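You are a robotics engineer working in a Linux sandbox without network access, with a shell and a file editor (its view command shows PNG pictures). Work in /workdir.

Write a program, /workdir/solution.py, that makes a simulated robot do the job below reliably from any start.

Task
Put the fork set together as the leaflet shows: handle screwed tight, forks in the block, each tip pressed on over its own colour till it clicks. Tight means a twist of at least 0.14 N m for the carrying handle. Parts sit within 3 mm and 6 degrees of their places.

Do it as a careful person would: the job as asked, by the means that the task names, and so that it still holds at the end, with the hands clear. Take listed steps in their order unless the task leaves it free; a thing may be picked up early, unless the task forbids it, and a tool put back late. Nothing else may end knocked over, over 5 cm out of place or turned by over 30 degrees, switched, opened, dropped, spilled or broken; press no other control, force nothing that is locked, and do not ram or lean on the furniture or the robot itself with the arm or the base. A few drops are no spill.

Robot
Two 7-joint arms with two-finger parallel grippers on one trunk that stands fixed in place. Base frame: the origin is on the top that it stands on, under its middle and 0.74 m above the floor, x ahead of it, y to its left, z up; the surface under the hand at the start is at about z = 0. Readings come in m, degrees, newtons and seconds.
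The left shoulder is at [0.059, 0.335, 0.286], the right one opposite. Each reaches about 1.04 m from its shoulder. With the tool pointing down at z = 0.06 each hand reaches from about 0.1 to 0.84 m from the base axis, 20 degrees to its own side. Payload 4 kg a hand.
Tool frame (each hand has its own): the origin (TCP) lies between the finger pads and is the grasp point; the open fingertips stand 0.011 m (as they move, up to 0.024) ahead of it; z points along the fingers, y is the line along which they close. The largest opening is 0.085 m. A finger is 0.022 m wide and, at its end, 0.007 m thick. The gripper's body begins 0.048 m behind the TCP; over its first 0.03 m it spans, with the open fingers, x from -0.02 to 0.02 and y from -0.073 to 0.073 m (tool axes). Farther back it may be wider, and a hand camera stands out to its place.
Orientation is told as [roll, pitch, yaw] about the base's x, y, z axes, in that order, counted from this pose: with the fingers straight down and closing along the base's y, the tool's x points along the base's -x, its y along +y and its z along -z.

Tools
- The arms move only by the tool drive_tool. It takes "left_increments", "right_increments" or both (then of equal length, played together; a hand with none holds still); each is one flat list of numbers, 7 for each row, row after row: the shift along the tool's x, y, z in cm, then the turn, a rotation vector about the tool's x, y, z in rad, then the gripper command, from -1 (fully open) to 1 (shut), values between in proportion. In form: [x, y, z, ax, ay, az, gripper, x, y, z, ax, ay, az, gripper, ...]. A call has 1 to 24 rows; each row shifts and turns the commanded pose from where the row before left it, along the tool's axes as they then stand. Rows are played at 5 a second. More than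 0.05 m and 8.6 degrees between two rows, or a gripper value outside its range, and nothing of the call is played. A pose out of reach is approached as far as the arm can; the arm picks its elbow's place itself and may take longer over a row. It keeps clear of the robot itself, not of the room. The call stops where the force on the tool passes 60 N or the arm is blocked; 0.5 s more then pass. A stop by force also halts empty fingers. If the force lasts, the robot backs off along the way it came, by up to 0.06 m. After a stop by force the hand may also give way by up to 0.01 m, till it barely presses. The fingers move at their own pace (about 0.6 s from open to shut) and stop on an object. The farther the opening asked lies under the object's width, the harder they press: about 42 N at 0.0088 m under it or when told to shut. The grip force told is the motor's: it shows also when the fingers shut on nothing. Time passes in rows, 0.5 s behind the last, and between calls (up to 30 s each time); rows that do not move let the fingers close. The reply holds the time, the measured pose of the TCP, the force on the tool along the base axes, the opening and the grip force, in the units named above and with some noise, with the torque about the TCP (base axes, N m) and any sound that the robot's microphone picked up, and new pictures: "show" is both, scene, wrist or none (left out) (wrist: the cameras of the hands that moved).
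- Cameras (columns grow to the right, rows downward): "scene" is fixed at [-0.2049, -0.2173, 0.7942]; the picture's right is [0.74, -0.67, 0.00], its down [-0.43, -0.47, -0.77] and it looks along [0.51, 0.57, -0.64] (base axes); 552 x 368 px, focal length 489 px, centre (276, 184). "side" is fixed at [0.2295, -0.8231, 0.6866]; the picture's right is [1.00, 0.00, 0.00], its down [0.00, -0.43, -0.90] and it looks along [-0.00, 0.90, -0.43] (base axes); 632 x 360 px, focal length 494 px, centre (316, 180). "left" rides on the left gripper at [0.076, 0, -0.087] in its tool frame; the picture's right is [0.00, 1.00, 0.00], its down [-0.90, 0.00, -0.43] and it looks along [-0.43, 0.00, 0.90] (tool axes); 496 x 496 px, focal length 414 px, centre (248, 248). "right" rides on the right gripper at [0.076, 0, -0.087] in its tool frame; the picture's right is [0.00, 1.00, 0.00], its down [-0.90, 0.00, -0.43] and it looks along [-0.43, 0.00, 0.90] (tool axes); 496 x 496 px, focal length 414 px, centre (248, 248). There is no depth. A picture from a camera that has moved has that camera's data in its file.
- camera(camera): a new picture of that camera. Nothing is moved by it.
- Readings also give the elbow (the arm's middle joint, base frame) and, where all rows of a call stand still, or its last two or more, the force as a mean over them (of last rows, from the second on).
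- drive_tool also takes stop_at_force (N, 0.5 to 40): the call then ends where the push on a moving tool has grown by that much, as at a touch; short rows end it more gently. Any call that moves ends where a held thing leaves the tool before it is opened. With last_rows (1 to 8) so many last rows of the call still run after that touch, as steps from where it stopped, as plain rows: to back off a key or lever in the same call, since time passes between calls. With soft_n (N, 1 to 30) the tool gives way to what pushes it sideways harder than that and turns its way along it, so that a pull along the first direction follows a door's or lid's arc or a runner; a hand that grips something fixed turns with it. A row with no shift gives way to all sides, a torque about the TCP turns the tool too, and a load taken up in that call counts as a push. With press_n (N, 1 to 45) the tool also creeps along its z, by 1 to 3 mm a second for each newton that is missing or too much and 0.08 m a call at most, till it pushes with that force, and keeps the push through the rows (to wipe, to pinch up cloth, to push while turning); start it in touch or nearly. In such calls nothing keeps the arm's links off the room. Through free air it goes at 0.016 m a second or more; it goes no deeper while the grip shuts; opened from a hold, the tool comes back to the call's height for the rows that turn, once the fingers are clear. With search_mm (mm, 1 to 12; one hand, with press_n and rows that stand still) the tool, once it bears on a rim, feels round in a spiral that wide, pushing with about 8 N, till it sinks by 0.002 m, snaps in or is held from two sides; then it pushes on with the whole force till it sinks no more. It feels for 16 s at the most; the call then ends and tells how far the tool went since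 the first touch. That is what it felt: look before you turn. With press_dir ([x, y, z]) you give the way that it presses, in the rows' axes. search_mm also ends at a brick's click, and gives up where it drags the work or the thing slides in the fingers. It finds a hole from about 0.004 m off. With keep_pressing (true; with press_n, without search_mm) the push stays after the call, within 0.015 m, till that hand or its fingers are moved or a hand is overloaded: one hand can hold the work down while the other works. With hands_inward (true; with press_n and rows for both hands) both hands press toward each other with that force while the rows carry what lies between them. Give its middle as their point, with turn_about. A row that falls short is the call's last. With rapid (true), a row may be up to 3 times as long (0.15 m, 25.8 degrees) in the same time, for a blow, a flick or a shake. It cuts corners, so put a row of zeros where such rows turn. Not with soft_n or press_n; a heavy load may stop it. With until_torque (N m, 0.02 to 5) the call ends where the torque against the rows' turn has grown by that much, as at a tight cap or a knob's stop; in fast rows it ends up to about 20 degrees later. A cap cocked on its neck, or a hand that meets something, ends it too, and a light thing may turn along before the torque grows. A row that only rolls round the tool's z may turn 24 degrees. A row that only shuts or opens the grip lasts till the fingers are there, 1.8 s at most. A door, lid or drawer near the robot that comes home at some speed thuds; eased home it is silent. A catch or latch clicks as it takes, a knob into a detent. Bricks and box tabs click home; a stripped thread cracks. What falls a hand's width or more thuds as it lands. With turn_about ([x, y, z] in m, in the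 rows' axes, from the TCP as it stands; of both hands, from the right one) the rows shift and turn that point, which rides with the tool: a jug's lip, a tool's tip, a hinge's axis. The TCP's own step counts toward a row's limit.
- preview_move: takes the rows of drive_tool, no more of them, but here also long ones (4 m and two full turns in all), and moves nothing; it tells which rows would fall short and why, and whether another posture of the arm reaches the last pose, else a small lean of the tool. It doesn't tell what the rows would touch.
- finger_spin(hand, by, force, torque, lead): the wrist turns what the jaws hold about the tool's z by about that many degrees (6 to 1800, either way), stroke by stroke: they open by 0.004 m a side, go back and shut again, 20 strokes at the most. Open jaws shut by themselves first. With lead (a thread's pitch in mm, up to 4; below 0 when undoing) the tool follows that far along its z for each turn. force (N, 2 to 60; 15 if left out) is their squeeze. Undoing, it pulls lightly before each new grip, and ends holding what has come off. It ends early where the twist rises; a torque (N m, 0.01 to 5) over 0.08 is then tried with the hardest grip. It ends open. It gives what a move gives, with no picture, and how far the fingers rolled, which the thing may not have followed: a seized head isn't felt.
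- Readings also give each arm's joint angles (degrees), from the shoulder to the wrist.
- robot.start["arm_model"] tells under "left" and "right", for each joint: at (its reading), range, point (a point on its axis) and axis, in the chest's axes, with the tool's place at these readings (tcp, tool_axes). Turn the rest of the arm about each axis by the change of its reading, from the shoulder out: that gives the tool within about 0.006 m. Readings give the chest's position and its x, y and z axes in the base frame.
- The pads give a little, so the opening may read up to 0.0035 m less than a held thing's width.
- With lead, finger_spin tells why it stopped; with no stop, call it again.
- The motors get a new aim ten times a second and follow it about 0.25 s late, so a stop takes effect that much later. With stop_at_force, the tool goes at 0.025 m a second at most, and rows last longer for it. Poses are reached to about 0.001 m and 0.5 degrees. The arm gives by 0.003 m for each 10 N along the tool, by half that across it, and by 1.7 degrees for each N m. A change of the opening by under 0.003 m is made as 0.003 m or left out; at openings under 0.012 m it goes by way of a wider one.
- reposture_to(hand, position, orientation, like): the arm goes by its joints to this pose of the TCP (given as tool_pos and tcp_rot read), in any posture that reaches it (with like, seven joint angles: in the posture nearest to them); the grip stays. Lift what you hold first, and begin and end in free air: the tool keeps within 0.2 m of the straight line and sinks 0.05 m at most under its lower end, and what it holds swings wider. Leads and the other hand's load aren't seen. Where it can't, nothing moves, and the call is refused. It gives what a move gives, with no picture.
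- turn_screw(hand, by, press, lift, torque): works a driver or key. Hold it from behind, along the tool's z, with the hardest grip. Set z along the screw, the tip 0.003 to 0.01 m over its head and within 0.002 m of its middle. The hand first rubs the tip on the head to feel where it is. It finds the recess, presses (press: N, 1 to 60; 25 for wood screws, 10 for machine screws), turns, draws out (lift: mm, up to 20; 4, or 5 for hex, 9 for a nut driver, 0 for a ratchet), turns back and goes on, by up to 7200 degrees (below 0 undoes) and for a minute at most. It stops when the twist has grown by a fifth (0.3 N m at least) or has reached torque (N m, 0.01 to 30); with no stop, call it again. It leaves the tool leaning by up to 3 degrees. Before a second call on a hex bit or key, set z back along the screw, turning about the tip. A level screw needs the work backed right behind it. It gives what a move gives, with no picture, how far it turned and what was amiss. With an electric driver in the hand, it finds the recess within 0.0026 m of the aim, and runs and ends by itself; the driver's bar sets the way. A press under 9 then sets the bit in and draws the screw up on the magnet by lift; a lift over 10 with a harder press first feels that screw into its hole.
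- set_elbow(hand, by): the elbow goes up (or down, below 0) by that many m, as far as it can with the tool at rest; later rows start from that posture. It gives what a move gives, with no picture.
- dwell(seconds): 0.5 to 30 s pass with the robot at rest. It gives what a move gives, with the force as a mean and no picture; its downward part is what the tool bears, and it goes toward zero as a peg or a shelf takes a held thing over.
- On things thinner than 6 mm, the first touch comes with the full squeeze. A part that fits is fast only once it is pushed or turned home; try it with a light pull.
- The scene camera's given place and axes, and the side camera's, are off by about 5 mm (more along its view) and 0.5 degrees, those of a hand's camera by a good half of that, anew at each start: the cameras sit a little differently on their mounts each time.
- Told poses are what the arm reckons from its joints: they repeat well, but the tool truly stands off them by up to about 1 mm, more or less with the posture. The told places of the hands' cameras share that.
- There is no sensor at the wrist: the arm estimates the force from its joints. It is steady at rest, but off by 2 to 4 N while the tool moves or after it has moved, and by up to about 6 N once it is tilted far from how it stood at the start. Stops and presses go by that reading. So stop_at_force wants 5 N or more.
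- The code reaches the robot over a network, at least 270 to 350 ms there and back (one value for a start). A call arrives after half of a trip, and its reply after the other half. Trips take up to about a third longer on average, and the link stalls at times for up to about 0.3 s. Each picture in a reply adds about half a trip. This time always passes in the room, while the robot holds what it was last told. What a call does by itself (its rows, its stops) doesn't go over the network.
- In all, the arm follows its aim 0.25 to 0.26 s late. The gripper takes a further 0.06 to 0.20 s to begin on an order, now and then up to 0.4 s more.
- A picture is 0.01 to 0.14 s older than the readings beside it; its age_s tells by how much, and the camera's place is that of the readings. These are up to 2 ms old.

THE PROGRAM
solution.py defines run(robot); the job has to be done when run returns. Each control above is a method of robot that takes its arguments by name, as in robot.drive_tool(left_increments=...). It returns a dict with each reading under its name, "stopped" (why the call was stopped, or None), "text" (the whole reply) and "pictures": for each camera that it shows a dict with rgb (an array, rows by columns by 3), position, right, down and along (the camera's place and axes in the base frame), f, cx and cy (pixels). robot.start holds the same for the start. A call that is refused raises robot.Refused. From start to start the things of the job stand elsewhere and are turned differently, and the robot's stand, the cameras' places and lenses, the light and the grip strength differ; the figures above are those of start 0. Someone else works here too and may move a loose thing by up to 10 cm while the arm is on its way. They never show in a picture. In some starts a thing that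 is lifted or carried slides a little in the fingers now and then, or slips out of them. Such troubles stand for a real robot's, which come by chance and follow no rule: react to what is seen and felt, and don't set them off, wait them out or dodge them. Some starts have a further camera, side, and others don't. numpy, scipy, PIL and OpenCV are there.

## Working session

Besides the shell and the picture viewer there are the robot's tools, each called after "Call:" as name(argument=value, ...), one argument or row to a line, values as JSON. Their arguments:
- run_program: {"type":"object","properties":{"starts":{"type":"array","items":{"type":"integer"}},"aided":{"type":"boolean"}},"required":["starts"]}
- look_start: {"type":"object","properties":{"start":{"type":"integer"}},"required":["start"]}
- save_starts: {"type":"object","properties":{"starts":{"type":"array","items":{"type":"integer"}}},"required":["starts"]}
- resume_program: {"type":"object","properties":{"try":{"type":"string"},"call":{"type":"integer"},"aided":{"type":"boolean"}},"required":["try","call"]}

Start 0 reads:
t: 0.0
left_tool_pos: [0.3608, 0.4643, 0.4213]
left_tcp_rot: [0.1, 0.1, -0.1]
left_wrist_force: [0.0, 0.0, 0.0]
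left_torque: [0.0, 0.0, 0.0]
left_finger_gap: 0.0851
left_gripper_force: 0.0
left_joint angles: [-9.8, 1.8, 15.1, 83.7, -0.4, 94.5, -155.0]
left_elbow: [0.074, 0.338, 0.7059]
right_tool_pos: [0.4518, 0.0836, 0.3098]
right_tcp_rot: [0.0, 0.0, 0.0]
right_wrist_force: [0.0, 0.0, 0.0]
right_torque: [0.0, 0.0, 0.0]
right_finger_gap: 0.0851
right_gripper_force: 0.0
right_joint angles: [47.0, 37.3, 1.3, 52.8, -0.8, 89.9, 134.1]
right_elbow: [0.238, -0.1469, 0.62]
chest position: [-0.0001, 0.0001, 0.2857]
chest axes: [[1.0, 0.0, 0.0], [0.0, 1.0, 0.0], [0.0, 0.0, 1.0]]
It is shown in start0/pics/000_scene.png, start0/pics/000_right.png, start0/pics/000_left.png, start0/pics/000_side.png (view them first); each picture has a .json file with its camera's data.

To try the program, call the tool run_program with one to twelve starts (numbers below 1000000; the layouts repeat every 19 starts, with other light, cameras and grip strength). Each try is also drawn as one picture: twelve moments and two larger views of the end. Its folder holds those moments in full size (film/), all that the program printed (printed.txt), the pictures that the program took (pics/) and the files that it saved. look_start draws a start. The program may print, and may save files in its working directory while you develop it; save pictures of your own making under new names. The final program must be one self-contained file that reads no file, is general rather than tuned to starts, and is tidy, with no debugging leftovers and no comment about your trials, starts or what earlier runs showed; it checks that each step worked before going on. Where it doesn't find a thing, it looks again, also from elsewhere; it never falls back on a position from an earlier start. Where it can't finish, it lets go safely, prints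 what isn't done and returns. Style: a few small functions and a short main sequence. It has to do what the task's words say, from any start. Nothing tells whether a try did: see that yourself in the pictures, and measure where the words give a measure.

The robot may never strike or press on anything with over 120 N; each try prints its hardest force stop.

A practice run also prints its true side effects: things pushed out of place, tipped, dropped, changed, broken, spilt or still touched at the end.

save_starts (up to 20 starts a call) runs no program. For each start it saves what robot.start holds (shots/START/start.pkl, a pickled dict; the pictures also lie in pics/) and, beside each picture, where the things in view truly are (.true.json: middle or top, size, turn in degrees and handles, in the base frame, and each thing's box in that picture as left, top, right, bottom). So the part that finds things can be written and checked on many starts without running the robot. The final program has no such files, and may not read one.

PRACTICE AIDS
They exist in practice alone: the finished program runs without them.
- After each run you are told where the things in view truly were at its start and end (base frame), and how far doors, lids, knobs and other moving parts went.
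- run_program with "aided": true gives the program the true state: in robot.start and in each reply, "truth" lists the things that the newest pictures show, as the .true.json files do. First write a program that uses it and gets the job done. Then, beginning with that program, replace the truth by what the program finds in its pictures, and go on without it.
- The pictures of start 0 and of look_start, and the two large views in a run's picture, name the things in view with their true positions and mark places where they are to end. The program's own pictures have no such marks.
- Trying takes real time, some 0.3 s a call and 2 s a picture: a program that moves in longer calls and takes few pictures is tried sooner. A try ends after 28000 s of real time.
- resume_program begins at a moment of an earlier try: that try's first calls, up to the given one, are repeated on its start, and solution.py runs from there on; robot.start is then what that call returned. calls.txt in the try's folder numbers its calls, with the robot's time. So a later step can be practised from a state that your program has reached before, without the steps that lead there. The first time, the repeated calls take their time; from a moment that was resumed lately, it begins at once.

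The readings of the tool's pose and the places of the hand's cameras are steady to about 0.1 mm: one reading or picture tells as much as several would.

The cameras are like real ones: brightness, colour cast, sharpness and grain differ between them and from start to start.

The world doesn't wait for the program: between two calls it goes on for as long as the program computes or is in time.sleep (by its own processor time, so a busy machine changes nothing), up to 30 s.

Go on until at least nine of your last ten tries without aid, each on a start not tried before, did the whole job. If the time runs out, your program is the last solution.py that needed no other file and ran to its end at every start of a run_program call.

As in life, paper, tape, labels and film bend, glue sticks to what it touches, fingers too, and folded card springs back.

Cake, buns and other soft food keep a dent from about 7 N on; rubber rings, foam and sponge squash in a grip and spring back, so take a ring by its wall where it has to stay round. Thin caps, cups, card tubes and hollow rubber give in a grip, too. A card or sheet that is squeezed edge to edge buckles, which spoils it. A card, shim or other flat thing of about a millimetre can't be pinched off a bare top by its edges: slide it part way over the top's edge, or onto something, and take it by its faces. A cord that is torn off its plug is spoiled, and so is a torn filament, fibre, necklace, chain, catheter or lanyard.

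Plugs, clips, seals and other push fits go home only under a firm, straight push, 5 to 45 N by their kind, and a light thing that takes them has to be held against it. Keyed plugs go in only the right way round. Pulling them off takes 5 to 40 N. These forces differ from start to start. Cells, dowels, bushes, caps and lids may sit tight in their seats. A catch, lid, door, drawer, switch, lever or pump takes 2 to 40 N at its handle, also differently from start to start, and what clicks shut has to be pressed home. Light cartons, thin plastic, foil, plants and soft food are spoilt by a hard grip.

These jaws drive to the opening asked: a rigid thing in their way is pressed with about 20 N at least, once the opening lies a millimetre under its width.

```bash
cd /workdir; ls -laR . | head -50; cat start0/pics/*.json; nproc; free -g; python3 -c "import cv2,scipy,numpy;print(cv2.__version__,scipy.__version__,numpy.__version__)"; python3 --version
```

```text
.:
total 16
drwxr-xr-x  4 agent agent 4096 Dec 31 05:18 .
drwxr-xr-x 22 root  root  4096 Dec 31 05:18 ..
drwxr-xr-x  2 agent agent 4096 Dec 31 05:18 pics
drwxr-xr-x  3 agent agent 4096 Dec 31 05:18 start0

./pics:
total 8
drwxr-xr-x 2 agent agent 4096 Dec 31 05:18 .
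drwxr-xr-x 4 agent agent 4096 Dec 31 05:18 ..

./start0:
total 12
drwxr-xr-x 3 agent agent 4096 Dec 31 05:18 .
drwxr-xr-x 4 agent agent 4096 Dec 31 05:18 ..
drwxr-xr-x 2 agent agent 4096 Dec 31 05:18 pics

./start0/pics:
total 1344
drwxr-xr-x 2 agent agent   4096 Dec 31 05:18 .
drwxr-xr-x 3 agent agent   4096 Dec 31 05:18 ..
-rw-r--r-- 1 agent agent    192 Jan  1  1970 000_left.json
-rw-r--r-- 1 agent agent 369193 Jan  1  1970 000_left.png
-rw-r--r-- 1 agent agent    195 Jan  1  1970 000_right.json
-rw-r--r-- 1 agent agent 298190 Jan  1  1970 000_right.png
-rw-r--r-- 1 agent agent    199 Jan  1  1970 000_scene.json
-rw-r--r-- 1 agent agent 322828 Jan  1  1970 000_scene.png
-rw-r--r-- 1 agent agent    194 Jan  1  1970 000_side.json
-rw-r--r-- 1 agent agent 354447 Jan  1  1970 000_side.png
{"position": [0.2856, 0.4652, 0.5068], "right": [0.002, 1.0, 0.0003], "down": [0.903, -0.002, 0.4295], "along": [0.4295, -0.0006, -0.903], "f": 413.8, "cx": 248.0, "cy": 248.0, "age_s": 0.045}{"position": [0.3759, 0.083, 0.3966], "right": [-0.0007, 1.0, -0.0014], "down": [0.9028, 0.0012, 0.4301], "along": [0.4301, -0.001, -0.9028], "f": 413.8, "cx": 248.0, "cy": 248.0, "age_s": 0.043}{"position": [-0.2049, -0.2173, 0.7942], "right": [0.7434, -0.6689, 0.0], "down": [-0.427, -0.4745, -0.7698], "along": [0.5149, 0.5722, -0.6383], "f": 489.2, "cx": 276.0, "cy": 184.0, "age_s": 0.068}{"position": [0.2295, -0.8231, 0.6866], "right": [1.0, 0.0047, 0.0], "down": [0.002, -0.4286, -0.9035], "along": [-0.0043, 0.9035, -0.4286], "f": 494.5, "cx": 316.0, "cy": 180.0, "age_s": 0.107}2
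               total        used        free      shared  buff/cache   available
Mem:               3           0           3           0           0           3
Swap:              0           0           0
4.12.0 1.16.1 2.3.5
Python 3.13.15
```

View /workdir/start0/pics/000_scene.png

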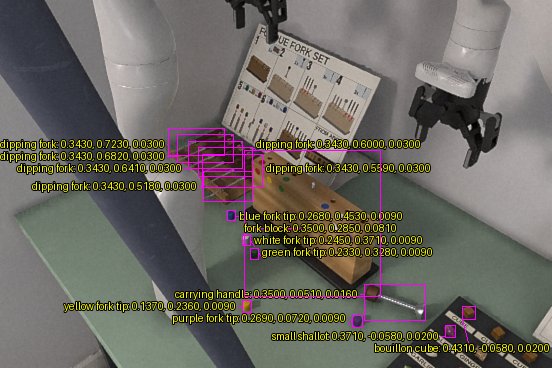

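View /workdir/start0/pics/000_right.png

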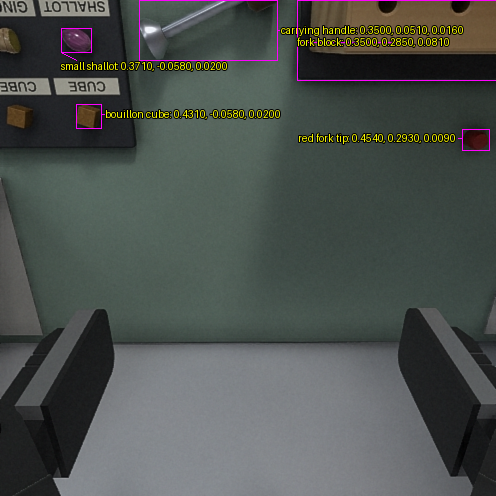

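View /workdir/start0/pics/000_left.png

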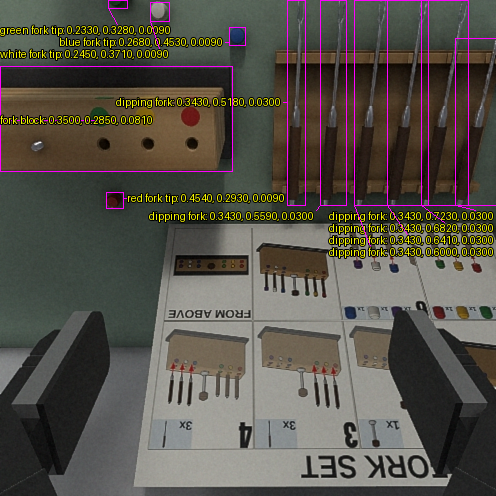

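View /workdir/start0/pics/000_side.png

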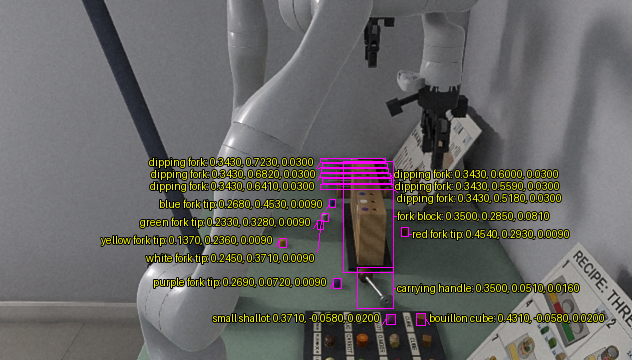

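Call:
save_starts(
  starts=[0,1,2,3,4,5,6,7,8,9,10,11,12,13,14,15,16,17,18,19],
)

```text
shots/0: start.pkl, pics/000_scene.true.json, pics/000_right.true.json, pics/000_left.true.json, pics/000_side.true.json
shots/1: start.pkl, pics/000_scene.true.json, pics/000_right.true.json, pics/000_left.true.json, pics/000_side.true.json
shots/2: start.pkl, pics/000_scene.true.json, pics/000_right.true.json, pics/000_left.true.json, pics/000_side.true.json
shots/3: start.pkl, pics/000_scene.true.json, pics/000_right.true.json, pics/000_left.true.json, pics/000_side.true.json
shots/4: start.pkl, pics/000_scene.true.json, pics/000_right.true.json, pics/000_left.true.json, pics/000_side.true.json
shots/5: start.pkl, pics/000_scene.true.json, pics/000_right.true.json, pics/000_left.true.json, pics/000_side.true.json
shots/6: start.pkl, pics/000_scene.true.json, pics/000_right.true.json, pics/000_left.true.json, pics/000_side.true.json
shots/7: start.pkl, pics/000_scene.true.json, pics/000_right.true.json, pics/000_left.true.json, pics/000_side.true.json
shots/8: start.pkl, pics/000_scene.true.json, pics/000_right.true.json, pics/000_left.true.json, pics/000_side.true.json
shots/9: start.pkl, pics/000_scene.true.json, pics/000_right.true.json, pics/000_left.true.json, pics/000_side.true.json
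shots/10: start.pkl, pics/000_scene.true.json, pics/000_right.true.json, pics/000_left.true.json, pics/000_side.true.json
shots/11: start.pkl, pics/000_scene.true.json, pics/000_right.true.json, pics/000_left.true.json, pics/000_side.true.json
shots/12: start.pkl, pics/000_scene.true.json, pics/000_right.true.json, pics/000_left.true.json, pics/000_side.true.json
shots/13: start.pkl, pics/000_scene.true.json, pics/000_right.true.json, pics/000_left.true.json, pics/000_side.true.json
shots/14: start.pkl, pics/000_scene.true.json, pics/000_right.true.json, pics/000_left.true.json, pics/000_side.true.json
shots/15: start.pkl, pics/000_scene.true.json, pics/000_right.true.json, pics/000_left.true.json, pics/000_side.true.json
shots/16: start.pkl, pics/000_scene.true.json, pics/000_right.true.json, pics/000_left.true.json, pics/000_side.true.json
shots/17: start.pkl, pics/000_scene.true.json, pics/000_right.true.json, pics/000_left.true.json, pics/000_side.true.json
shots/18: start.pkl, pics/000_scene.true.json, pics/000_right.true.json, pics/000_left.true.json, pics/000_side.true.json
shots/19: start.pkl, pics/000_scene.true.json, pics/000_right.true.json, pics/000_left.true.json, pics/000_side.true.json
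```

```bash
cd /workdir; ls shots/0 shots/0/pics; cat shots/0/pics/000_scene.true.json; echo; python3 -c "
import pickle
d=pickle.load(open('shots/0/start.pkl','rb'))
for k,v in d.items():
    if k=='pictures':
        for c,p in v.items(): print(c,{a:(b if a!='rgb' else (b.shape,b.dtype)) for a,b in p.items()})
    else: print(k,repr(v))
"
```

```text
shots/0:
pics
start.pkl

shots/0/pics:
000_left.json
000_left.png
000_left.true.json
000_right.json
000_right.png
000_right.true.json
000_scene.json
000_scene.png
000_scene.true.json
000_side.json
000_side.png
000_side.true.json
{"time_s": 0.0, "things": [{"name": "dipping fork", "centre": [0.343, 0.723, 0.03], "size": [0.014, 0.014, 0.221], "yaw": -90.0, "tilt": 90, "foot_top_z": [0.023, 0.037], "box": [168, 128, 224, 155]}, {"name": "dipping fork", "centre": [0.343, 0.682, 0.03], "size": [0.014, 0.014, 0.221], "yaw": -90.0, "tilt": 90, "foot_top_z": [0.023, 0.037], "box": [177, 134, 233, 162]}, {"name": "dipping fork", "centre": [0.343, 0.641, 0.03], "size": [0.014, 0.014, 0.221], "yaw": -90.0, "tilt": 90, "foot_top_z": [0.023, 0.037], "box": [188, 141, 242, 168]}, {"name": "dipping fork", "centre": [0.343, 0.6, 0.03], "size": [0.014, 0.014, 0.221], "yaw": -90.0, "tilt": 90, "foot_top_z": [0.023, 0.037], "box": [198, 147, 252, 176]}, {"name": "dipping fork", "centre": [0.343, 0.559, 0.03], "size": [0.014, 0.014, 0.221], "yaw": -90.0, "tilt": 90, "foot_top_z": [0.023, 0.037], "box": [202, 154, 262, 187]}, {"name": "dipping fork", "centre": [0.343, 0.518, 0.03], "size": [0.014, 0.014, 0.221], "yaw": -90.0, "tilt": 90, "foot_top_z": [0.023, 0.037], "box": [203, 171, 252, 201]}, {"name": "carrying handle", "centre": [0.35, 0.051, 0.016], "size": [0.032, 0.032, 0.11], "yaw": 113.0, "tilt": 90, "foot_top_z": [0.0, 0.032], "box":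 [364, 284, 425, 320]}, {"name": "red fork tip", "centre": [0.454, 0.293, 0.009], "size": [0.017, 0.017, 0.018], "yaw": 132.0, "tilt": 0, "foot_top_z": [0.0, 0.018]}, {"name": "yellow fork tip", "centre": [0.137, 0.236, 0.009], "size": [0.017, 0.017, 0.018], "yaw": 27.0, "tilt": 0, "foot_top_z": [0.0, 0.018], "box": [242, 300, 251, 312]}, {"name": "green fork tip", "centre": [0.233, 0.328, 0.009], "size": [0.017, 0.017, 0.018], "yaw": 78.0, "tilt": 0, "foot_top_z": [0.0, 0.018], "box": [250, 248, 258, 259]}, {"name": "blue fork tip", "centre": [0.268, 0.453, 0.009], "size": [0.017, 0.017, 0.018], "yaw": -146.0, "tilt": 0, "foot_top_z": [0.0, 0.018], "box": [227, 210, 235, 220]}, {"name": "white fork tip", "centre": [0.245, 0.371, 0.009], "size": [0.017, 0.017, 0.018], "yaw": -101.0, "tilt": 0, "foot_top_z": [0.0, 0.018], "box": [242, 235, 250, 245]}, {"name": "purple fork tip", "centre": [0.269, 0.072, 0.009], "size": [0.017, 0.017, 0.018], "yaw": -126.0, "tilt": 0, "foot_top_z": [0.0, 0.018], "box": [352, 315, 362, 327]}, {"name": "bouillon cube", "centre": [0.431, -0.058, 0.02], "size": [0.015, 0.015, 0.015], "yaw": -108.0, "tilt": 0, "foot_top_z": [0.012, 0.027], "box": [462, 306, 475, 319]}, {"name": "fork block", "centre": [0.35, 0.285, 0.081], "size": [0.32, 0.104, 0.162], "yaw": -90.0, "tilt": 0, "foot_top_z": [0.0, 0.162], "box": [244, 150, 380, 296]}, {"name": "small shallot", "centre": [0.371, -0.058, 0.02], "size": [0.024, 0.016, 0.016], "yaw": -115.0, "tilt": 0, "foot_top_z": [0.012, 0.028], "box": [445, 325, 455, 337]}]}
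stopped None
text 't: 0.0\nleft_tool_pos: [0.3608, 0.4643, 0.4213]\nleft_tcp_rot: [0.1, 0.1, -0.1]\nleft_wrist_force: [0.0, 0.0, 0.0]\nleft_torque: [0.0, 0.0, 0.0]\nleft_finger_gap: 0.0851\nleft_gripper_force: 0.0\nleft_joint angles: [-9.8, 1.8, 15.1, 83.7, -0.4, 94.5, -155.0]\nleft_elbow: [0.074, 0.338, 0.7059]\nright_tool_pos: [0.4518, 0.0836, 0.3098]\nright_tcp_rot: [0.0, 0.0, 0.0]\nright_wrist_force: [0.0, 0.0, 0.0]\nright_torque: [0.0, 0.0, 0.0]\nright_finger_gap: 0.0851\nright_gripper_force: 0.0\nright_joint angles: [47.0, 37.3, 1.3, 52.8, -0.8, 89.9, 134.1]\nright_elbow: [0.238, -0.1469, 0.62]\nchest position: [-0.0001, 0.0001, 0.2857]\nchest axes: [[1.0, 0.0, 0.0], [0.0, 1.0, 0.0], [0.0, 0.0, 1.0]]'
t 0.0
left_tool_pos [0.3608, 0.4643, 0.4213]
left_tcp_rot [0.1, 0.1, -0.1]
left_wrist_force [0.0, 0.0, 0.0]
left_torque [0.0, 0.0, 0.0]
left_finger_gap 0.0851
left_gripper_force 0.0
left_joint angles [-9.8, 1.8, 15.1, 83.7, -0.4, 94.5, -155.0]
left_elbow [0.074, 0.338, 0.7059]
right_tool_pos [0.4518, 0.0836, 0.3098]
right_tcp_rot [0.0, 0.0, 0.0]
right_wrist_force [0.0, 0.0, 0.0]
right_torque [0.0, 0.0, 0.0]
right_finger_gap 0.0851
right_gripper_force 0.0
right_joint angles [47.0, 37.3, 1.3, 52.8, -0.8, 89.9, 134.1]
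right_elbow [0.238, -0.1469, 0.62]
chest position [-0.0001, 0.0001, 0.2857]
chest axes [[1.0, 0.0, 0.0], [0.0, 1.0, 0.0], [0.0, 0.0, 1.0]]
scene {'position': array([-0.2049, -0.2173,  0.7942]), 'right': array([ 0.7434, -0.6689,  0.    ]), 'down': array([-0.427 , -0.4745, -0.7698]), 'along': array([ 0.5149,  0.5722, -0.6383]), 'f': 489.2, 'cx': 276.0, 'cy': 184.0, 'age_s': 0.068, 'rgb': ((368, 552, 3), dtype('uint8'))}
right {'position': array([0.3759, 0.083 , 0.3966]), 'right': array([-7.0e-04,  1.0e+00, -1.4e-03]), 'down': array([0.9028, 0.0012, 0.4301]), 'along': array([ 0.4301, -0.001 , -0.9028]), 'f': 413.8, 'cx': 248.0, 'cy': 248.0, 'age_s': 0.043, 'rgb': ((496, 496, 3), dtype('uint8'))}
left {'position': array([0.2856, 0.4652, 0.5068]), 'right': array([2.e-03, 1.e+00, 3.e-04]), 'down': array([ 0.903 , -0.002 ,  0.4295]), 'along': array([ 4.295e-01, -6.000e-04, -9.030e-01]), 'f': 413.8, 'cx': 248.0, 'cy': 248.0, 'age_s': 0.045, 'rgb': ((496, 496, 3), dtype('uint8'))}
side {'position': array([ 0.2295, -0.8231,  0.6866]), 'right': array([1.    , 0.0047, 0.    ]), 'down': array([ 0.002 , -0.4286, -0.9035]), 'along': array([-0.0043,  0.9035, -0.4286]), 'f': 494.5, 'cx': 316.0, 'cy': 180.0, 'age_s': 0.107, 'rgb': ((360, 632, 3), dtype('uint8'))}
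arm_model {'left': {'at': [-9.77, 1.84, 15.14, 83.74, -0.39, 94.5, -155.02], 'range': [[-175.0, 175.0], [-126.0, 126.0], [-175.0, 175.0], [2.0, 145.0], [-175.0, 175.0], [-117.0, 117.0], [-175.0, 175.0]], 'point': [[0.06, 0.33, -0.1283], [0.0591, 0.3353, 0.0], [0.0647, 0.3427, 0.2103], [0.074, 0.3381, 0.4205], [0.2652, 0.4197, 0.4368], [0.3611, 0.4639, 0.445], [0.361, 0.464, 0.2776]], 'axis': [[0.0, 0.0, -1.0], [-0.1697, 0.9855, 0.0], [0.0316, 0.0054, 0.9995], [-0.4211, 0.907, 0.0084], [0.9045, 0.4192, 0.0782], [-0.4206, 0.9072, 0.0015], [-0.0009, 0.0013, -1.0]], 'slides': [False, False, False, False, False, False, False], 'tcp': [0.3609, 0.4642, 0.1355], 'tool_axes': [[-1.0, 0.0019, 0.0009], [0.0019, 1.0, 0.0013], [-0.0009, 0.0013, -1.0]]}, 'right': {'at': [47.0, 37.35, 1.32, 52.78, -0.8, 89.91, 134.09], 'range': [[-175.0, 175.0], [-126.0, 126.0], [-175.0, 175.0], [2.0, 145.0], [-175.0, 175.0], [-117.0, 117.0], [-175.0, 175.0]], 'point': [[0.06, -0.33, -0.1283], [0.0639, -0.3337, 0.0], [0.1556, -0.2447, 0.1673], [0.2381, -0.1469, 0.3344], [0.3785, 0.0073, 0.3339], [0.452, 0.0836, 0.3337], [0.4518, 0.0836, 0.1662]], 'axis': [[0.0, 0.0, 1.0], [-0.7313, 0.682, 0.0], [-0.4138, -0.4437, -0.7949], [-0.7186, 0.6953, -0.014], [-0.6954, -0.7187, 0.0021], [-0.7187, 0.6954, -0.0001], [0.0002, 0.0004, 1.0]], 'slides': [False, False, False, False, False, False, False], 'tcp': [0.4518, 0.0836, 0.0242], 'tool_axes': [[-1.0, -0.0006, 0.0002], [-0.0006, 1.0, -0.0004], [-0.0002, -0.0004, -1.0]]}}
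```

```bash
cd /workdir; mkdir -p dev view; cat > dev/summ.py <<'E'
import json,glob,pickle,sys
for s in range(20):
    d=pickle.load(open(f'shots/{s}/start.pkl','rb'))
    th={}
    for f in glob.glob(f'shots/{s}/pics/*.true.json'):
        for t in json.load(open(f))['things']:
            th[(t['name'],tuple(t['centre']))]=t
    print('== start',s,'L',d['left_tool_pos'],d['left_tcp_rot'],'R',d['right_tool_pos'],d['right_tcp_rot'],list(d['pictures']),d['chest position'],d['pictures']['scene']['position'],d['pictures']['left']['f'],d['pictures']['left']['rgb'].shape)
    for k in sorted(th):
        t=th[k]; print('   ',t['name'],t['centre'],t['size'],t['yaw'],t['tilt'],{a:b for a,b in t.items() if a not in('name','centre','size','yaw','tilt','box','foot_top_z')} or '')
E
python3 dev/summ.py > dev/summ.txt; head -75 dev/summ.txt; grep -E "==|block|handle" dev/summ.txt | cut -c1-200
```

```text
== start 0 L [0.3608, 0.4643, 0.4213] [0.1, 0.1, -0.1] R [0.4518, 0.0836, 0.3098] [0.0, 0.0, 0.0] ['scene', 'right', 'left', 'side'] [-0.0001, 0.0001, 0.2857] [-0.2049 -0.2173  0.7942] 413.8 (496, 496, 3)
    blue fork tip [0.268, 0.453, 0.009] [0.017, 0.017, 0.018] -146.0 0 
    bouillon cube [0.431, -0.058, 0.02] [0.015, 0.015, 0.015] -108.0 0 
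    carrying handle [0.35, 0.051, 0.016] [0.032, 0.032, 0.11] 113.0 90 
    dipping fork [0.343, 0.518, 0.03] [0.014, 0.014, 0.221] -90.0 90 
    dipping fork [0.343, 0.559, 0.03] [0.014, 0.014, 0.221] -90.0 90 
    dipping fork [0.343, 0.6, 0.03] [0.014, 0.014, 0.221] -90.0 90 
    dipping fork [0.343, 0.641, 0.03] [0.014, 0.014, 0.221] -90.0 90 
    dipping fork [0.343, 0.682, 0.03] [0.014, 0.014, 0.221] -90.0 90 
    dipping fork [0.343, 0.723, 0.03] [0.014, 0.014, 0.221] -90.0 90 
    fork block [0.35, 0.285, 0.081] [0.32, 0.104, 0.162] -90.0 0 
    green fork tip [0.233, 0.328, 0.009] [0.017, 0.017, 0.018] 78.0 0 
    purple fork tip [0.269, 0.072, 0.009] [0.017, 0.017, 0.018] -126.0 0 
    red fork tip [0.454, 0.293, 0.009] [0.017, 0.017, 0.018] 132.0 0 
    small shallot [0.371, -0.058, 0.02] [0.024, 0.016, 0.016] -115.0 0 
    white fork tip [0.245, 0.371, 0.009] [0.017, 0.017, 0.018] -101.0 0 
    yellow fork tip [0.137, 0.236, 0.009] [0.017, 0.017, 0.018] 27.0 0 
== start 1 L [0.3911, 0.5169, 0.3868] [0.1, 0.1, 0.1] R [0.374, 0.0442, 0.3101] [0.0, 0.0, 0.0] ['scene', 'right', 'left', 'side'] [0.0, 0.0001, 0.2859] [ 0.5626 -0.033   0.9961] 413.8 (496, 496, 3)
    blue fork tip [0.262, 0.326, 0.009] [0.017, 0.017, 0.018] 9.0 0 
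    bouillon cube [0.431, -0.058, 0.02] [0.015, 0.015, 0.015] -108.0 0 
    carrying handle [0.252, 0.051, 0.016] [0.032, 0.032, 0.11] 115.0 90 
    dipping fork [0.224, 0.704, 0.03] [0.014, 0.014, 0.221] -76.0 90 
    dipping fork [0.233, 0.664, 0.03] [0.014, 0.014, 0.221] -76.0 90 
    dipping fork [0.243, 0.625, 0.03] [0.014, 0.014, 0.221] -76.0 90 
    dipping fork [0.253, 0.585, 0.03] [0.014, 0.014, 0.221] -76.0 90 
    dipping fork [0.263, 0.545, 0.03] [0.014, 0.014, 0.221] -76.0 90 
    dipping fork [0.272, 0.505, 0.03] [0.014, 0.014, 0.221] -76.0 90 
    green fork tip [0.163, 0.391, 0.009] [0.017, 0.017, 0.018] 169.0 0 
    purple fork tip [0.441, 0.475, 0.009] [0.017, 0.017, 0.018] -104.0 0 
    red fork tip [0.234, 0.269, 0.009] [0.017, 0.017, 0.018] 145.0 0 
    small peeled clove [0.311, -0.058, 0.02] [0.024, 0.017, 0.015] -93.0 0 
    small shallot [0.371, -0.058, 0.02] [0.024, 0.016, 0.016] -115.0 0 
    white fork tip [0.183, 0.291, 0.009] [0.017, 0.017, 0.018] 90.0 0 
    yellow fork tip [0.191, 0.214, 0.009] [0.017, 0.017, 0.018] 139.0 0 
== start 2 L [0.1714, 0.662, 0.3934] [0.0, 0.0, 0.1] R [0.3721, 0.0563, 0.3093] [-0.1, -0.1, 0.3] ['scene', 'right', 'left', 'side'] [0.0, -0.0, 0.2858] [0.5173 0.4186 1.0689] 413.8 (496, 496, 3)
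    blue fork tip [0.141, 0.415, 0.009] [0.017, 0.017, 0.018] 4.0 0 
    bouillon cube [0.431, -0.058, 0.02] [0.015, 0.015, 0.015] -108.0 0 
    carrying handle [0.476, 0.169, 0.016] [0.032, 0.032, 0.11] 12.0 90 
    dipping fork [0.269, 0.721, 0.03] [0.014, 0.014, 0.221] -85.0 90 
    dipping fork [0.273, 0.68, 0.03] [0.014, 0.014, 0.221] -85.0 90 
    dipping fork [0.277, 0.64, 0.03] [0.014, 0.014, 0.221] -85.0 90 
    dipping fork [0.281, 0.599, 0.03] [0.014, 0.014, 0.221] -85.0 90 
    dipping fork [0.284, 0.558, 0.03] [0.014, 0.014, 0.221] -85.0 90 
    dipping fork [0.288, 0.517, 0.03] [0.014, 0.014, 0.221] -85.0 90 
    green fork tip [0.482, 0.294, 0.009] [0.017, 0.017, 0.018] 82.0 0 
    purple fork tip [0.223, 0.102, 0.009] [0.017, 0.017, 0.018] 79.0 0 
    red fork tip [0.311, 0.054, 0.009] [0.017, 0.017, 0.018] -1.0 0 
    small peeled clove [0.311, -0.058, 0.02] [0.024, 0.017, 0.015] -93.0 0 
    small shallot [0.371, -0.058, 0.02] [0.024, 0.016, 0.016] -115.0 0 
    white fork tip [0.431, 0.388, 0.009] [0.017, 0.017, 0.018] -158.0 0 
    yellow fork tip [0.433, 0.448, 0.009] [0.017, 0.017, 0.018] 109.0 0 
== start 3 L [0.3217, 0.1953, 0.3994] [0.0, 0.0, 0.0] R [0.4561, -0.0589, 0.4094] [0.0, 0.0, -0.1] ['scene', 'right', 'left', 'side'] [-0.0, 0.0001, 0.2858] [-0.0841 -0.4695  0.8757] 413.8 (496, 496, 3)
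    blue fork tip [0.565, -0.163, 0.009] [0.017, 0.017, 0.018] -138.0 0 
    carrying handle [0.185, -0.009, 0.016] [0.032, 0.032, 0.11] -119.0 90 
    dipping fork [0.347, 0.35, 0.03] [0.014, 0.014, 0.221] -81.0 90 
    dipping fork [0.353, 0.309, 0.03] [0.014, 0.014, 0.221] -81.0 90 
    dipping fork [0.36, 0.269, 0.03] [0.014, 0.014, 0.221] -81.0 90 
    dipping fork [0.366, 0.228, 0.03] [0.014, 0.014, 0.221] -81.0 90 
    dipping fork [0.373, 0.188, 0.03] [0.014, 0.014, 0.221] -81.0 90 
    dipping fork [0.379, 0.147, 0.03] [0.014, 0.014, 0.221] -81.0 90 
    fork block [0.4, -0.065, 0.081] [0.32, 0.104, 0.162] -90.0 0 
    green fork tip [0.273, -0.03, 0.009] [0.017, 0.017, 0.018] -79.0 0 
    leaflet [0.604, 0.17, 0.133] [0.42, 0.193, 0.265] -90.0 0 
    notched rest [0.382, 0.252, 0.016] [0.252, 0.16, 0.031] -81.0 0 
    purple fork tip [0.137, -0.164, 0.009] [0.017, 0.017, 0.018] -139.0 0 
    red fork tip [0.305, 0.05, 0.009] [0.017, 0.017, 0.018] 9.0 0 
    white fork tip [0.298, -0.285, 0.009] [0.017, 0.017, 0.018] 108.0 0 
    yellow fork tip [0.272, 0.218, 0.009] [0.017, 0.017, 0.018] -51.0 0 
== start 4 L [0.3717, 0.2698, 0.3542] [0.0, -0.1, -0.1] R [0.3738, -0.0396, 0.3991] [0.0, 0.0, 0.0] ['scene', 'right', 'left', 'side'] [-0.0001, 0.0002, 0.2857] [ 0.1185 -0.6006  0.6988] 413.8 (496, 496, 3)
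    blue fork tip [0.317, 0.075, 0.009] [0.017, 0.017, 0.018] 160.0 0 
    carrying handle [0.218, -0.001, 0.016] [0.032, 0.032, 0.11] 162.0 90 
    dipping fork [0.34, 0.463, 0.03] [0.014, 0.014, 0.221] -83.0 90 
    dipping fork [0.344, 0.422, 0.03] [0.014, 0.014, 0.221] -83.0 90 
    dipping fork [0.349, 0.381, 0.03] [0.014, 0.014, 0.221] -83.0 90 
    dipping fork [0.354, 0.34, 0.03] [0.014, 0.014, 0.221] -83.0 90 
== start 0 L [0.3608, 0.4643, 0.4213] [0.1, 0.1, -0.1] R [0.4518, 0.0836, 0.3098] [0.0, 0.0, 0.0] ['scene', 'right', 'left', 'side'] [-0.0001, 0.0001, 0.2857] [-0.2049 -0.2173  0.7942] 413.8 (496, 496
    carrying handle [0.35, 0.051, 0.016] [0.032, 0.032, 0.11] 113.0 90 
    fork block [0.35, 0.285, 0.081] [0.32, 0.104, 0.162] -90.0 0 
== start 1 L [0.3911, 0.5169, 0.3868] [0.1, 0.1, 0.1] R [0.374, 0.0442, 0.3101] [0.0, 0.0, 0.0] ['scene', 'right', 'left', 'side'] [0.0, 0.0001, 0.2859] [ 0.5626 -0.033   0.9961] 413.8 (496, 496, 3)
    carrying handle [0.252, 0.051, 0.016] [0.032, 0.032, 0.11] 115.0 90 
== start 2 L [0.1714, 0.662, 0.3934] [0.0, 0.0, 0.1] R [0.3721, 0.0563, 0.3093] [-0.1, -0.1, 0.3] ['scene', 'right', 'left', 'side'] [0.0, -0.0, 0.2858] [0.5173 0.4186 1.0689] 413.8 (496, 496, 3)
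    carrying handle [0.476, 0.169, 0.016] [0.032, 0.032, 0.11] 12.0 90 
== start 3 L [0.3217, 0.1953, 0.3994] [0.0, 0.0, 0.0] R [0.4561, -0.0589, 0.4094] [0.0, 0.0, -0.1] ['scene', 'right', 'left', 'side'] [-0.0, 0.0001, 0.2858] [-0.0841 -0.4695  0.8757] 413.8 (496, 496, 
    carrying handle [0.185, -0.009, 0.016] [0.032, 0.032, 0.11] -119.0 90 
    fork block [0.4, -0.065, 0.081] [0.32, 0.104, 0.162] -90.0 0 
== start 4 L [0.3717, 0.2698, 0.3542] [0.0, -0.1, -0.1] R [0.3738, -0.0396, 0.3991] [0.0, 0.0, 0.0] ['scene', 'right', 'left', 'side'] [-0.0001, 0.0002, 0.2857] [ 0.1185 -0.6006  0.6988] 413.8 (496, 4
    carrying handle [0.218, -0.001, 0.016] [0.032, 0.032, 0.11] 162.0 90 
    fork block [0.4, 0.035, 0.081] [0.32, 0.104, 0.162] -90.0 0 
== start 5 L [0.3926, 0.239, 0.3451] [0.0, 0.0, 0.0] R [0.3442, -0.1523, 0.4069] [0.0, 0.0, 0.0] ['scene', 'right', 'left', 'side'] [0.0001, -0.0001, 0.2858] [-0.258  -0.4856  0.8142] 413.8 (496, 496,
    carrying handle [0.203, -0.096, 0.016] [0.032, 0.032, 0.11] -175.0 90 
    fork block [0.4, -0.065, 0.081] [0.32, 0.104, 0.162] -90.0 0 
== start 6 L [0.3487, 0.2998, 0.4062] [-0.1, 0.1, 0.1] R [0.3683, -0.0762, 0.4357] [0.1, -0.1, 0.1] ['scene', 'right', 'left', 'side'] [-0.0001, -0.0001, 0.2859] [ 0.2598 -0.6561  0.8734] 413.8 (496, 
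    carrying handle [0.171, -0.017, 0.016] [0.032, 0.032, 0.11] 21.0 90 
    fork block [0.4, -0.065, 0.081] [0.32, 0.104, 0.162] -90.0 0 
== start 7 L [0.1705, 0.6631, 0.3658] [0.1, 0.0, -0.1] R [0.3753, 0.0246, 0.3101] [0.0, 0.0, 0.0] ['scene', 'right', 'left', 'side'] [0.0, 0.0001, 0.2858] [-0.1281 -0.1638  0.78  ] 413.8 (496, 496, 3)
    carrying handle [0.286, 0.312, 0.016] [0.032, 0.032, 0.11] 66.0 90 
== start 8 L [0.3592, 0.5525, 0.4148] [0.1, 0.0, 0.0] R [0.3699, 0.0695, 0.4112] [0.0, 0.0, 0.0] ['scene', 'right', 'left', 'side'] [0.0001, -0.0001, 0.2858] [ 0.007  -0.3472  0.6995] 413.8 (496, 496,
    carrying handle [0.277, 0.282, 0.016] [0.032, 0.032, 0.11] 50.0 90 
== start 9 L [0.439, 0.3204, 0.3428] [0.3, 0.0, -0.2] R [0.3759, -0.0152, 0.333] [0.1, 0.0, 0.0] ['scene', 'right', 'left', 'side'] [-0.0001, 0.0, 0.2857] [-0.1043  0.0128  0.7967] 413.8 (496, 496, 3)
    carrying handle [0.269, 0.084, 0.016] [0.032, 0.032, 0.11] -125.0 90 
    fork block [0.4, -0.065, 0.081] [0.32, 0.104, 0.162] -90.0 0 
== start 10 L [0.4245, 0.1764, 0.3614] [0.0, 0.0, 0.0] R [0.3928, -0.2391, 0.3738] [0.0, 0.0, 0.0] ['scene', 'right', 'left', 'side'] [0.0, -0.0001, 0.2858] [ 0.5081 -0.6676  0.8171] 413.8 (496, 496, 
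    carrying handle [0.269, -0.294, 0.016] [0.032, 0.032, 0.11] -77.0 90 
    fork block [0.4, -0.065, 0.081] [0.32, 0.104, 0.162] -90.0 0 
== start 11 L [0.3544, 0.517, 0.3701] [0.0, 0.0, 0.0] R [0.376, 0.0123, 0.3357] [0.0, 0.0, 0.0] ['scene', 'right', 'left', 'side'] [0.0001, 0.0, 0.286] [-0.1092 -0.4884  0.6852] 413.8 (496, 496, 3)
    carrying handle [0.317, -0.009, 0.016] [0.032, 0.032, 0.11] 67.0 90 
== start 12 L [0.2879, 0.2419, 0.439] [0.0, 0.0, 0.0] R [0.3704, -0.0655, 0.3933] [0.1, 0.0, 0.0] ['scene', 'right', 'left', 'side'] [-0.0, -0.0001, 0.2858] [-0.182  -0.4357  0.8491] 413.8 (496, 496, 
    carrying handle [0.269, -0.077, 0.016] [0.032, 0.032, 0.11] -121.0 90 
    fork block [0.4, -0.065, 0.081] [0.32, 0.104, 0.162] -90.0 0 
== start 13 L [0.3392, 0.1625, 0.3753] [0.0, 0.0, 0.0] R [0.339, -0.1628, 0.4194] [0.0, 0.1, 0.0] ['scene', 'right', 'left', 'side'] [-0.0, -0.0, 0.2857] [-0.0956  0.0087  0.8031] 413.8 (496, 496, 3)
    carrying handle [0.341, -0.287, 0.016] [0.032, 0.032, 0.11] 176.0 90 
    fork block [0.4, -0.065, 0.081] [0.32, 0.104, 0.162] -90.0 0 
== start 14 L [0.3717, 0.3963, 0.4251] [0.0, 0.0, 0.0] R [0.3755, 0.0196, 0.3099] [0.0, 0.0, 0.0] ['scene', 'right', 'left', 'side'] [0.0001, 0.0, 0.2858] [-0.0263 -0.1174  0.9617] 413.8 (496, 496, 3)
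    carrying handle [0.216, 0.133, 0.016] [0.032, 0.032, 0.11] 92.0 90 
    fork block [0.35, 0.235, 0.081] [0.32, 0.104, 0.162] -90.0 0 
== start 15 L [0.3695, 0.5063, 0.3475] [0.0, -0.1, -0.1] R [0.3763, 0.0085, 0.3931] [0.1, -0.1, 0.0] ['scene', 'right', 'left', 'side'] [0.0002, -0.0001, 0.2858] [-0.0997 -0.1804  0.8721] 413.8 (496, 
    carrying handle [0.512, 0.083, 0.016] [0.032, 0.032, 0.11] -29.0 90 
    fork block [0.4, 0.335, 0.081] [0.32, 0.104, 0.162] -90.0 0 
== start 16 L [0.3091, 0.2147, 0.4058] [0.0, 0.0, 0.0] R [0.3517, -0.1333, 0.3816] [0.0, 0.0, 0.0] ['scene', 'right', 'left', 'side'] [-0.0001, 0.0001, 0.286] [ 0.446  -0.971   0.9853] 413.8 (496, 496
    carrying handle [0.197, -0.245, 0.016] [0.032, 0.032, 0.11] 86.0 90 
    fork block [0.3, -0.065, 0.081] [0.32, 0.104, 0.162] -90.0 0 
== start 17 L [0.3008, 0.2257, 0.4061] [0.0, 0.0, 0.0] R [0.3674, -0.0779, 0.3469] [0.2, 0.0, 0.1] ['scene', 'right', 'left', 'side'] [0.0, -0.0001, 0.2857] [-0.1962 -0.3894  0.8852] 413.8 (496, 496, 
    carrying handle [0.13, -0.128, 0.016] [0.032, 0.032, 0.11] 142.0 90 
    fork block [0.4, -0.065, 0.081] [0.32, 0.104, 0.162] -90.0 0 
== start 18 L [0.3427, 0.5282, 0.3611] [-0.1, 0.0, 0.0] R [0.3763, 0.006, 0.3932] [0.0, 0.0, 0.0] ['scene', 'right', 'left', 'side'] [0.0001, 0.0002, 0.2857] [-0.0445 -0.1174  0.9391] 413.8 (496, 496,
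    carrying handle [0.158, 0.188, 0.016] [0.032, 0.032, 0.11] -71.0 90 
== start 19 L [0.4337, 0.5406, 0.3514] [0.0, 0.0, 0.0] R [0.3754, 0.0268, 0.3806] [0.0, -0.1, -0.1] ['scene', 'right', 'left', 'side'] [-0.0003, 0.0, 0.286] [-0.1517 -0.1759  0.8691] 413.8 (496, 496, 
    carrying handle [0.35, 0.051, 0.016] [0.032, 0.032, 0.11] 113.0 90 
```

```bash
cd /workdir; python3 -c "
import pickle,numpy as np,cv2
ims=[]
for s in range(20):
    d=pickle.load(open(f'shots/{s}/start.pkl','rb'))
    im=cv2.resize(d['pictures']['scene']['rgb'][:,:,::-1],(552,368)).copy()
    cv2.putText(im,str(s),(5,25),0,1,(0,255,255),2)
    ims.append(im)
cv2.imwrite('view/scenesA.jpg',np.vstack([np.hstack(ims[i*3:i*3+3]) for i in range(3)]))
cv2.imwrite('view/scenesB.jpg',np.vstack([np.hstack(ims[9+i*3:9+i*3+3]) for i in range(3)]))
"
```

```text
(no output)
```

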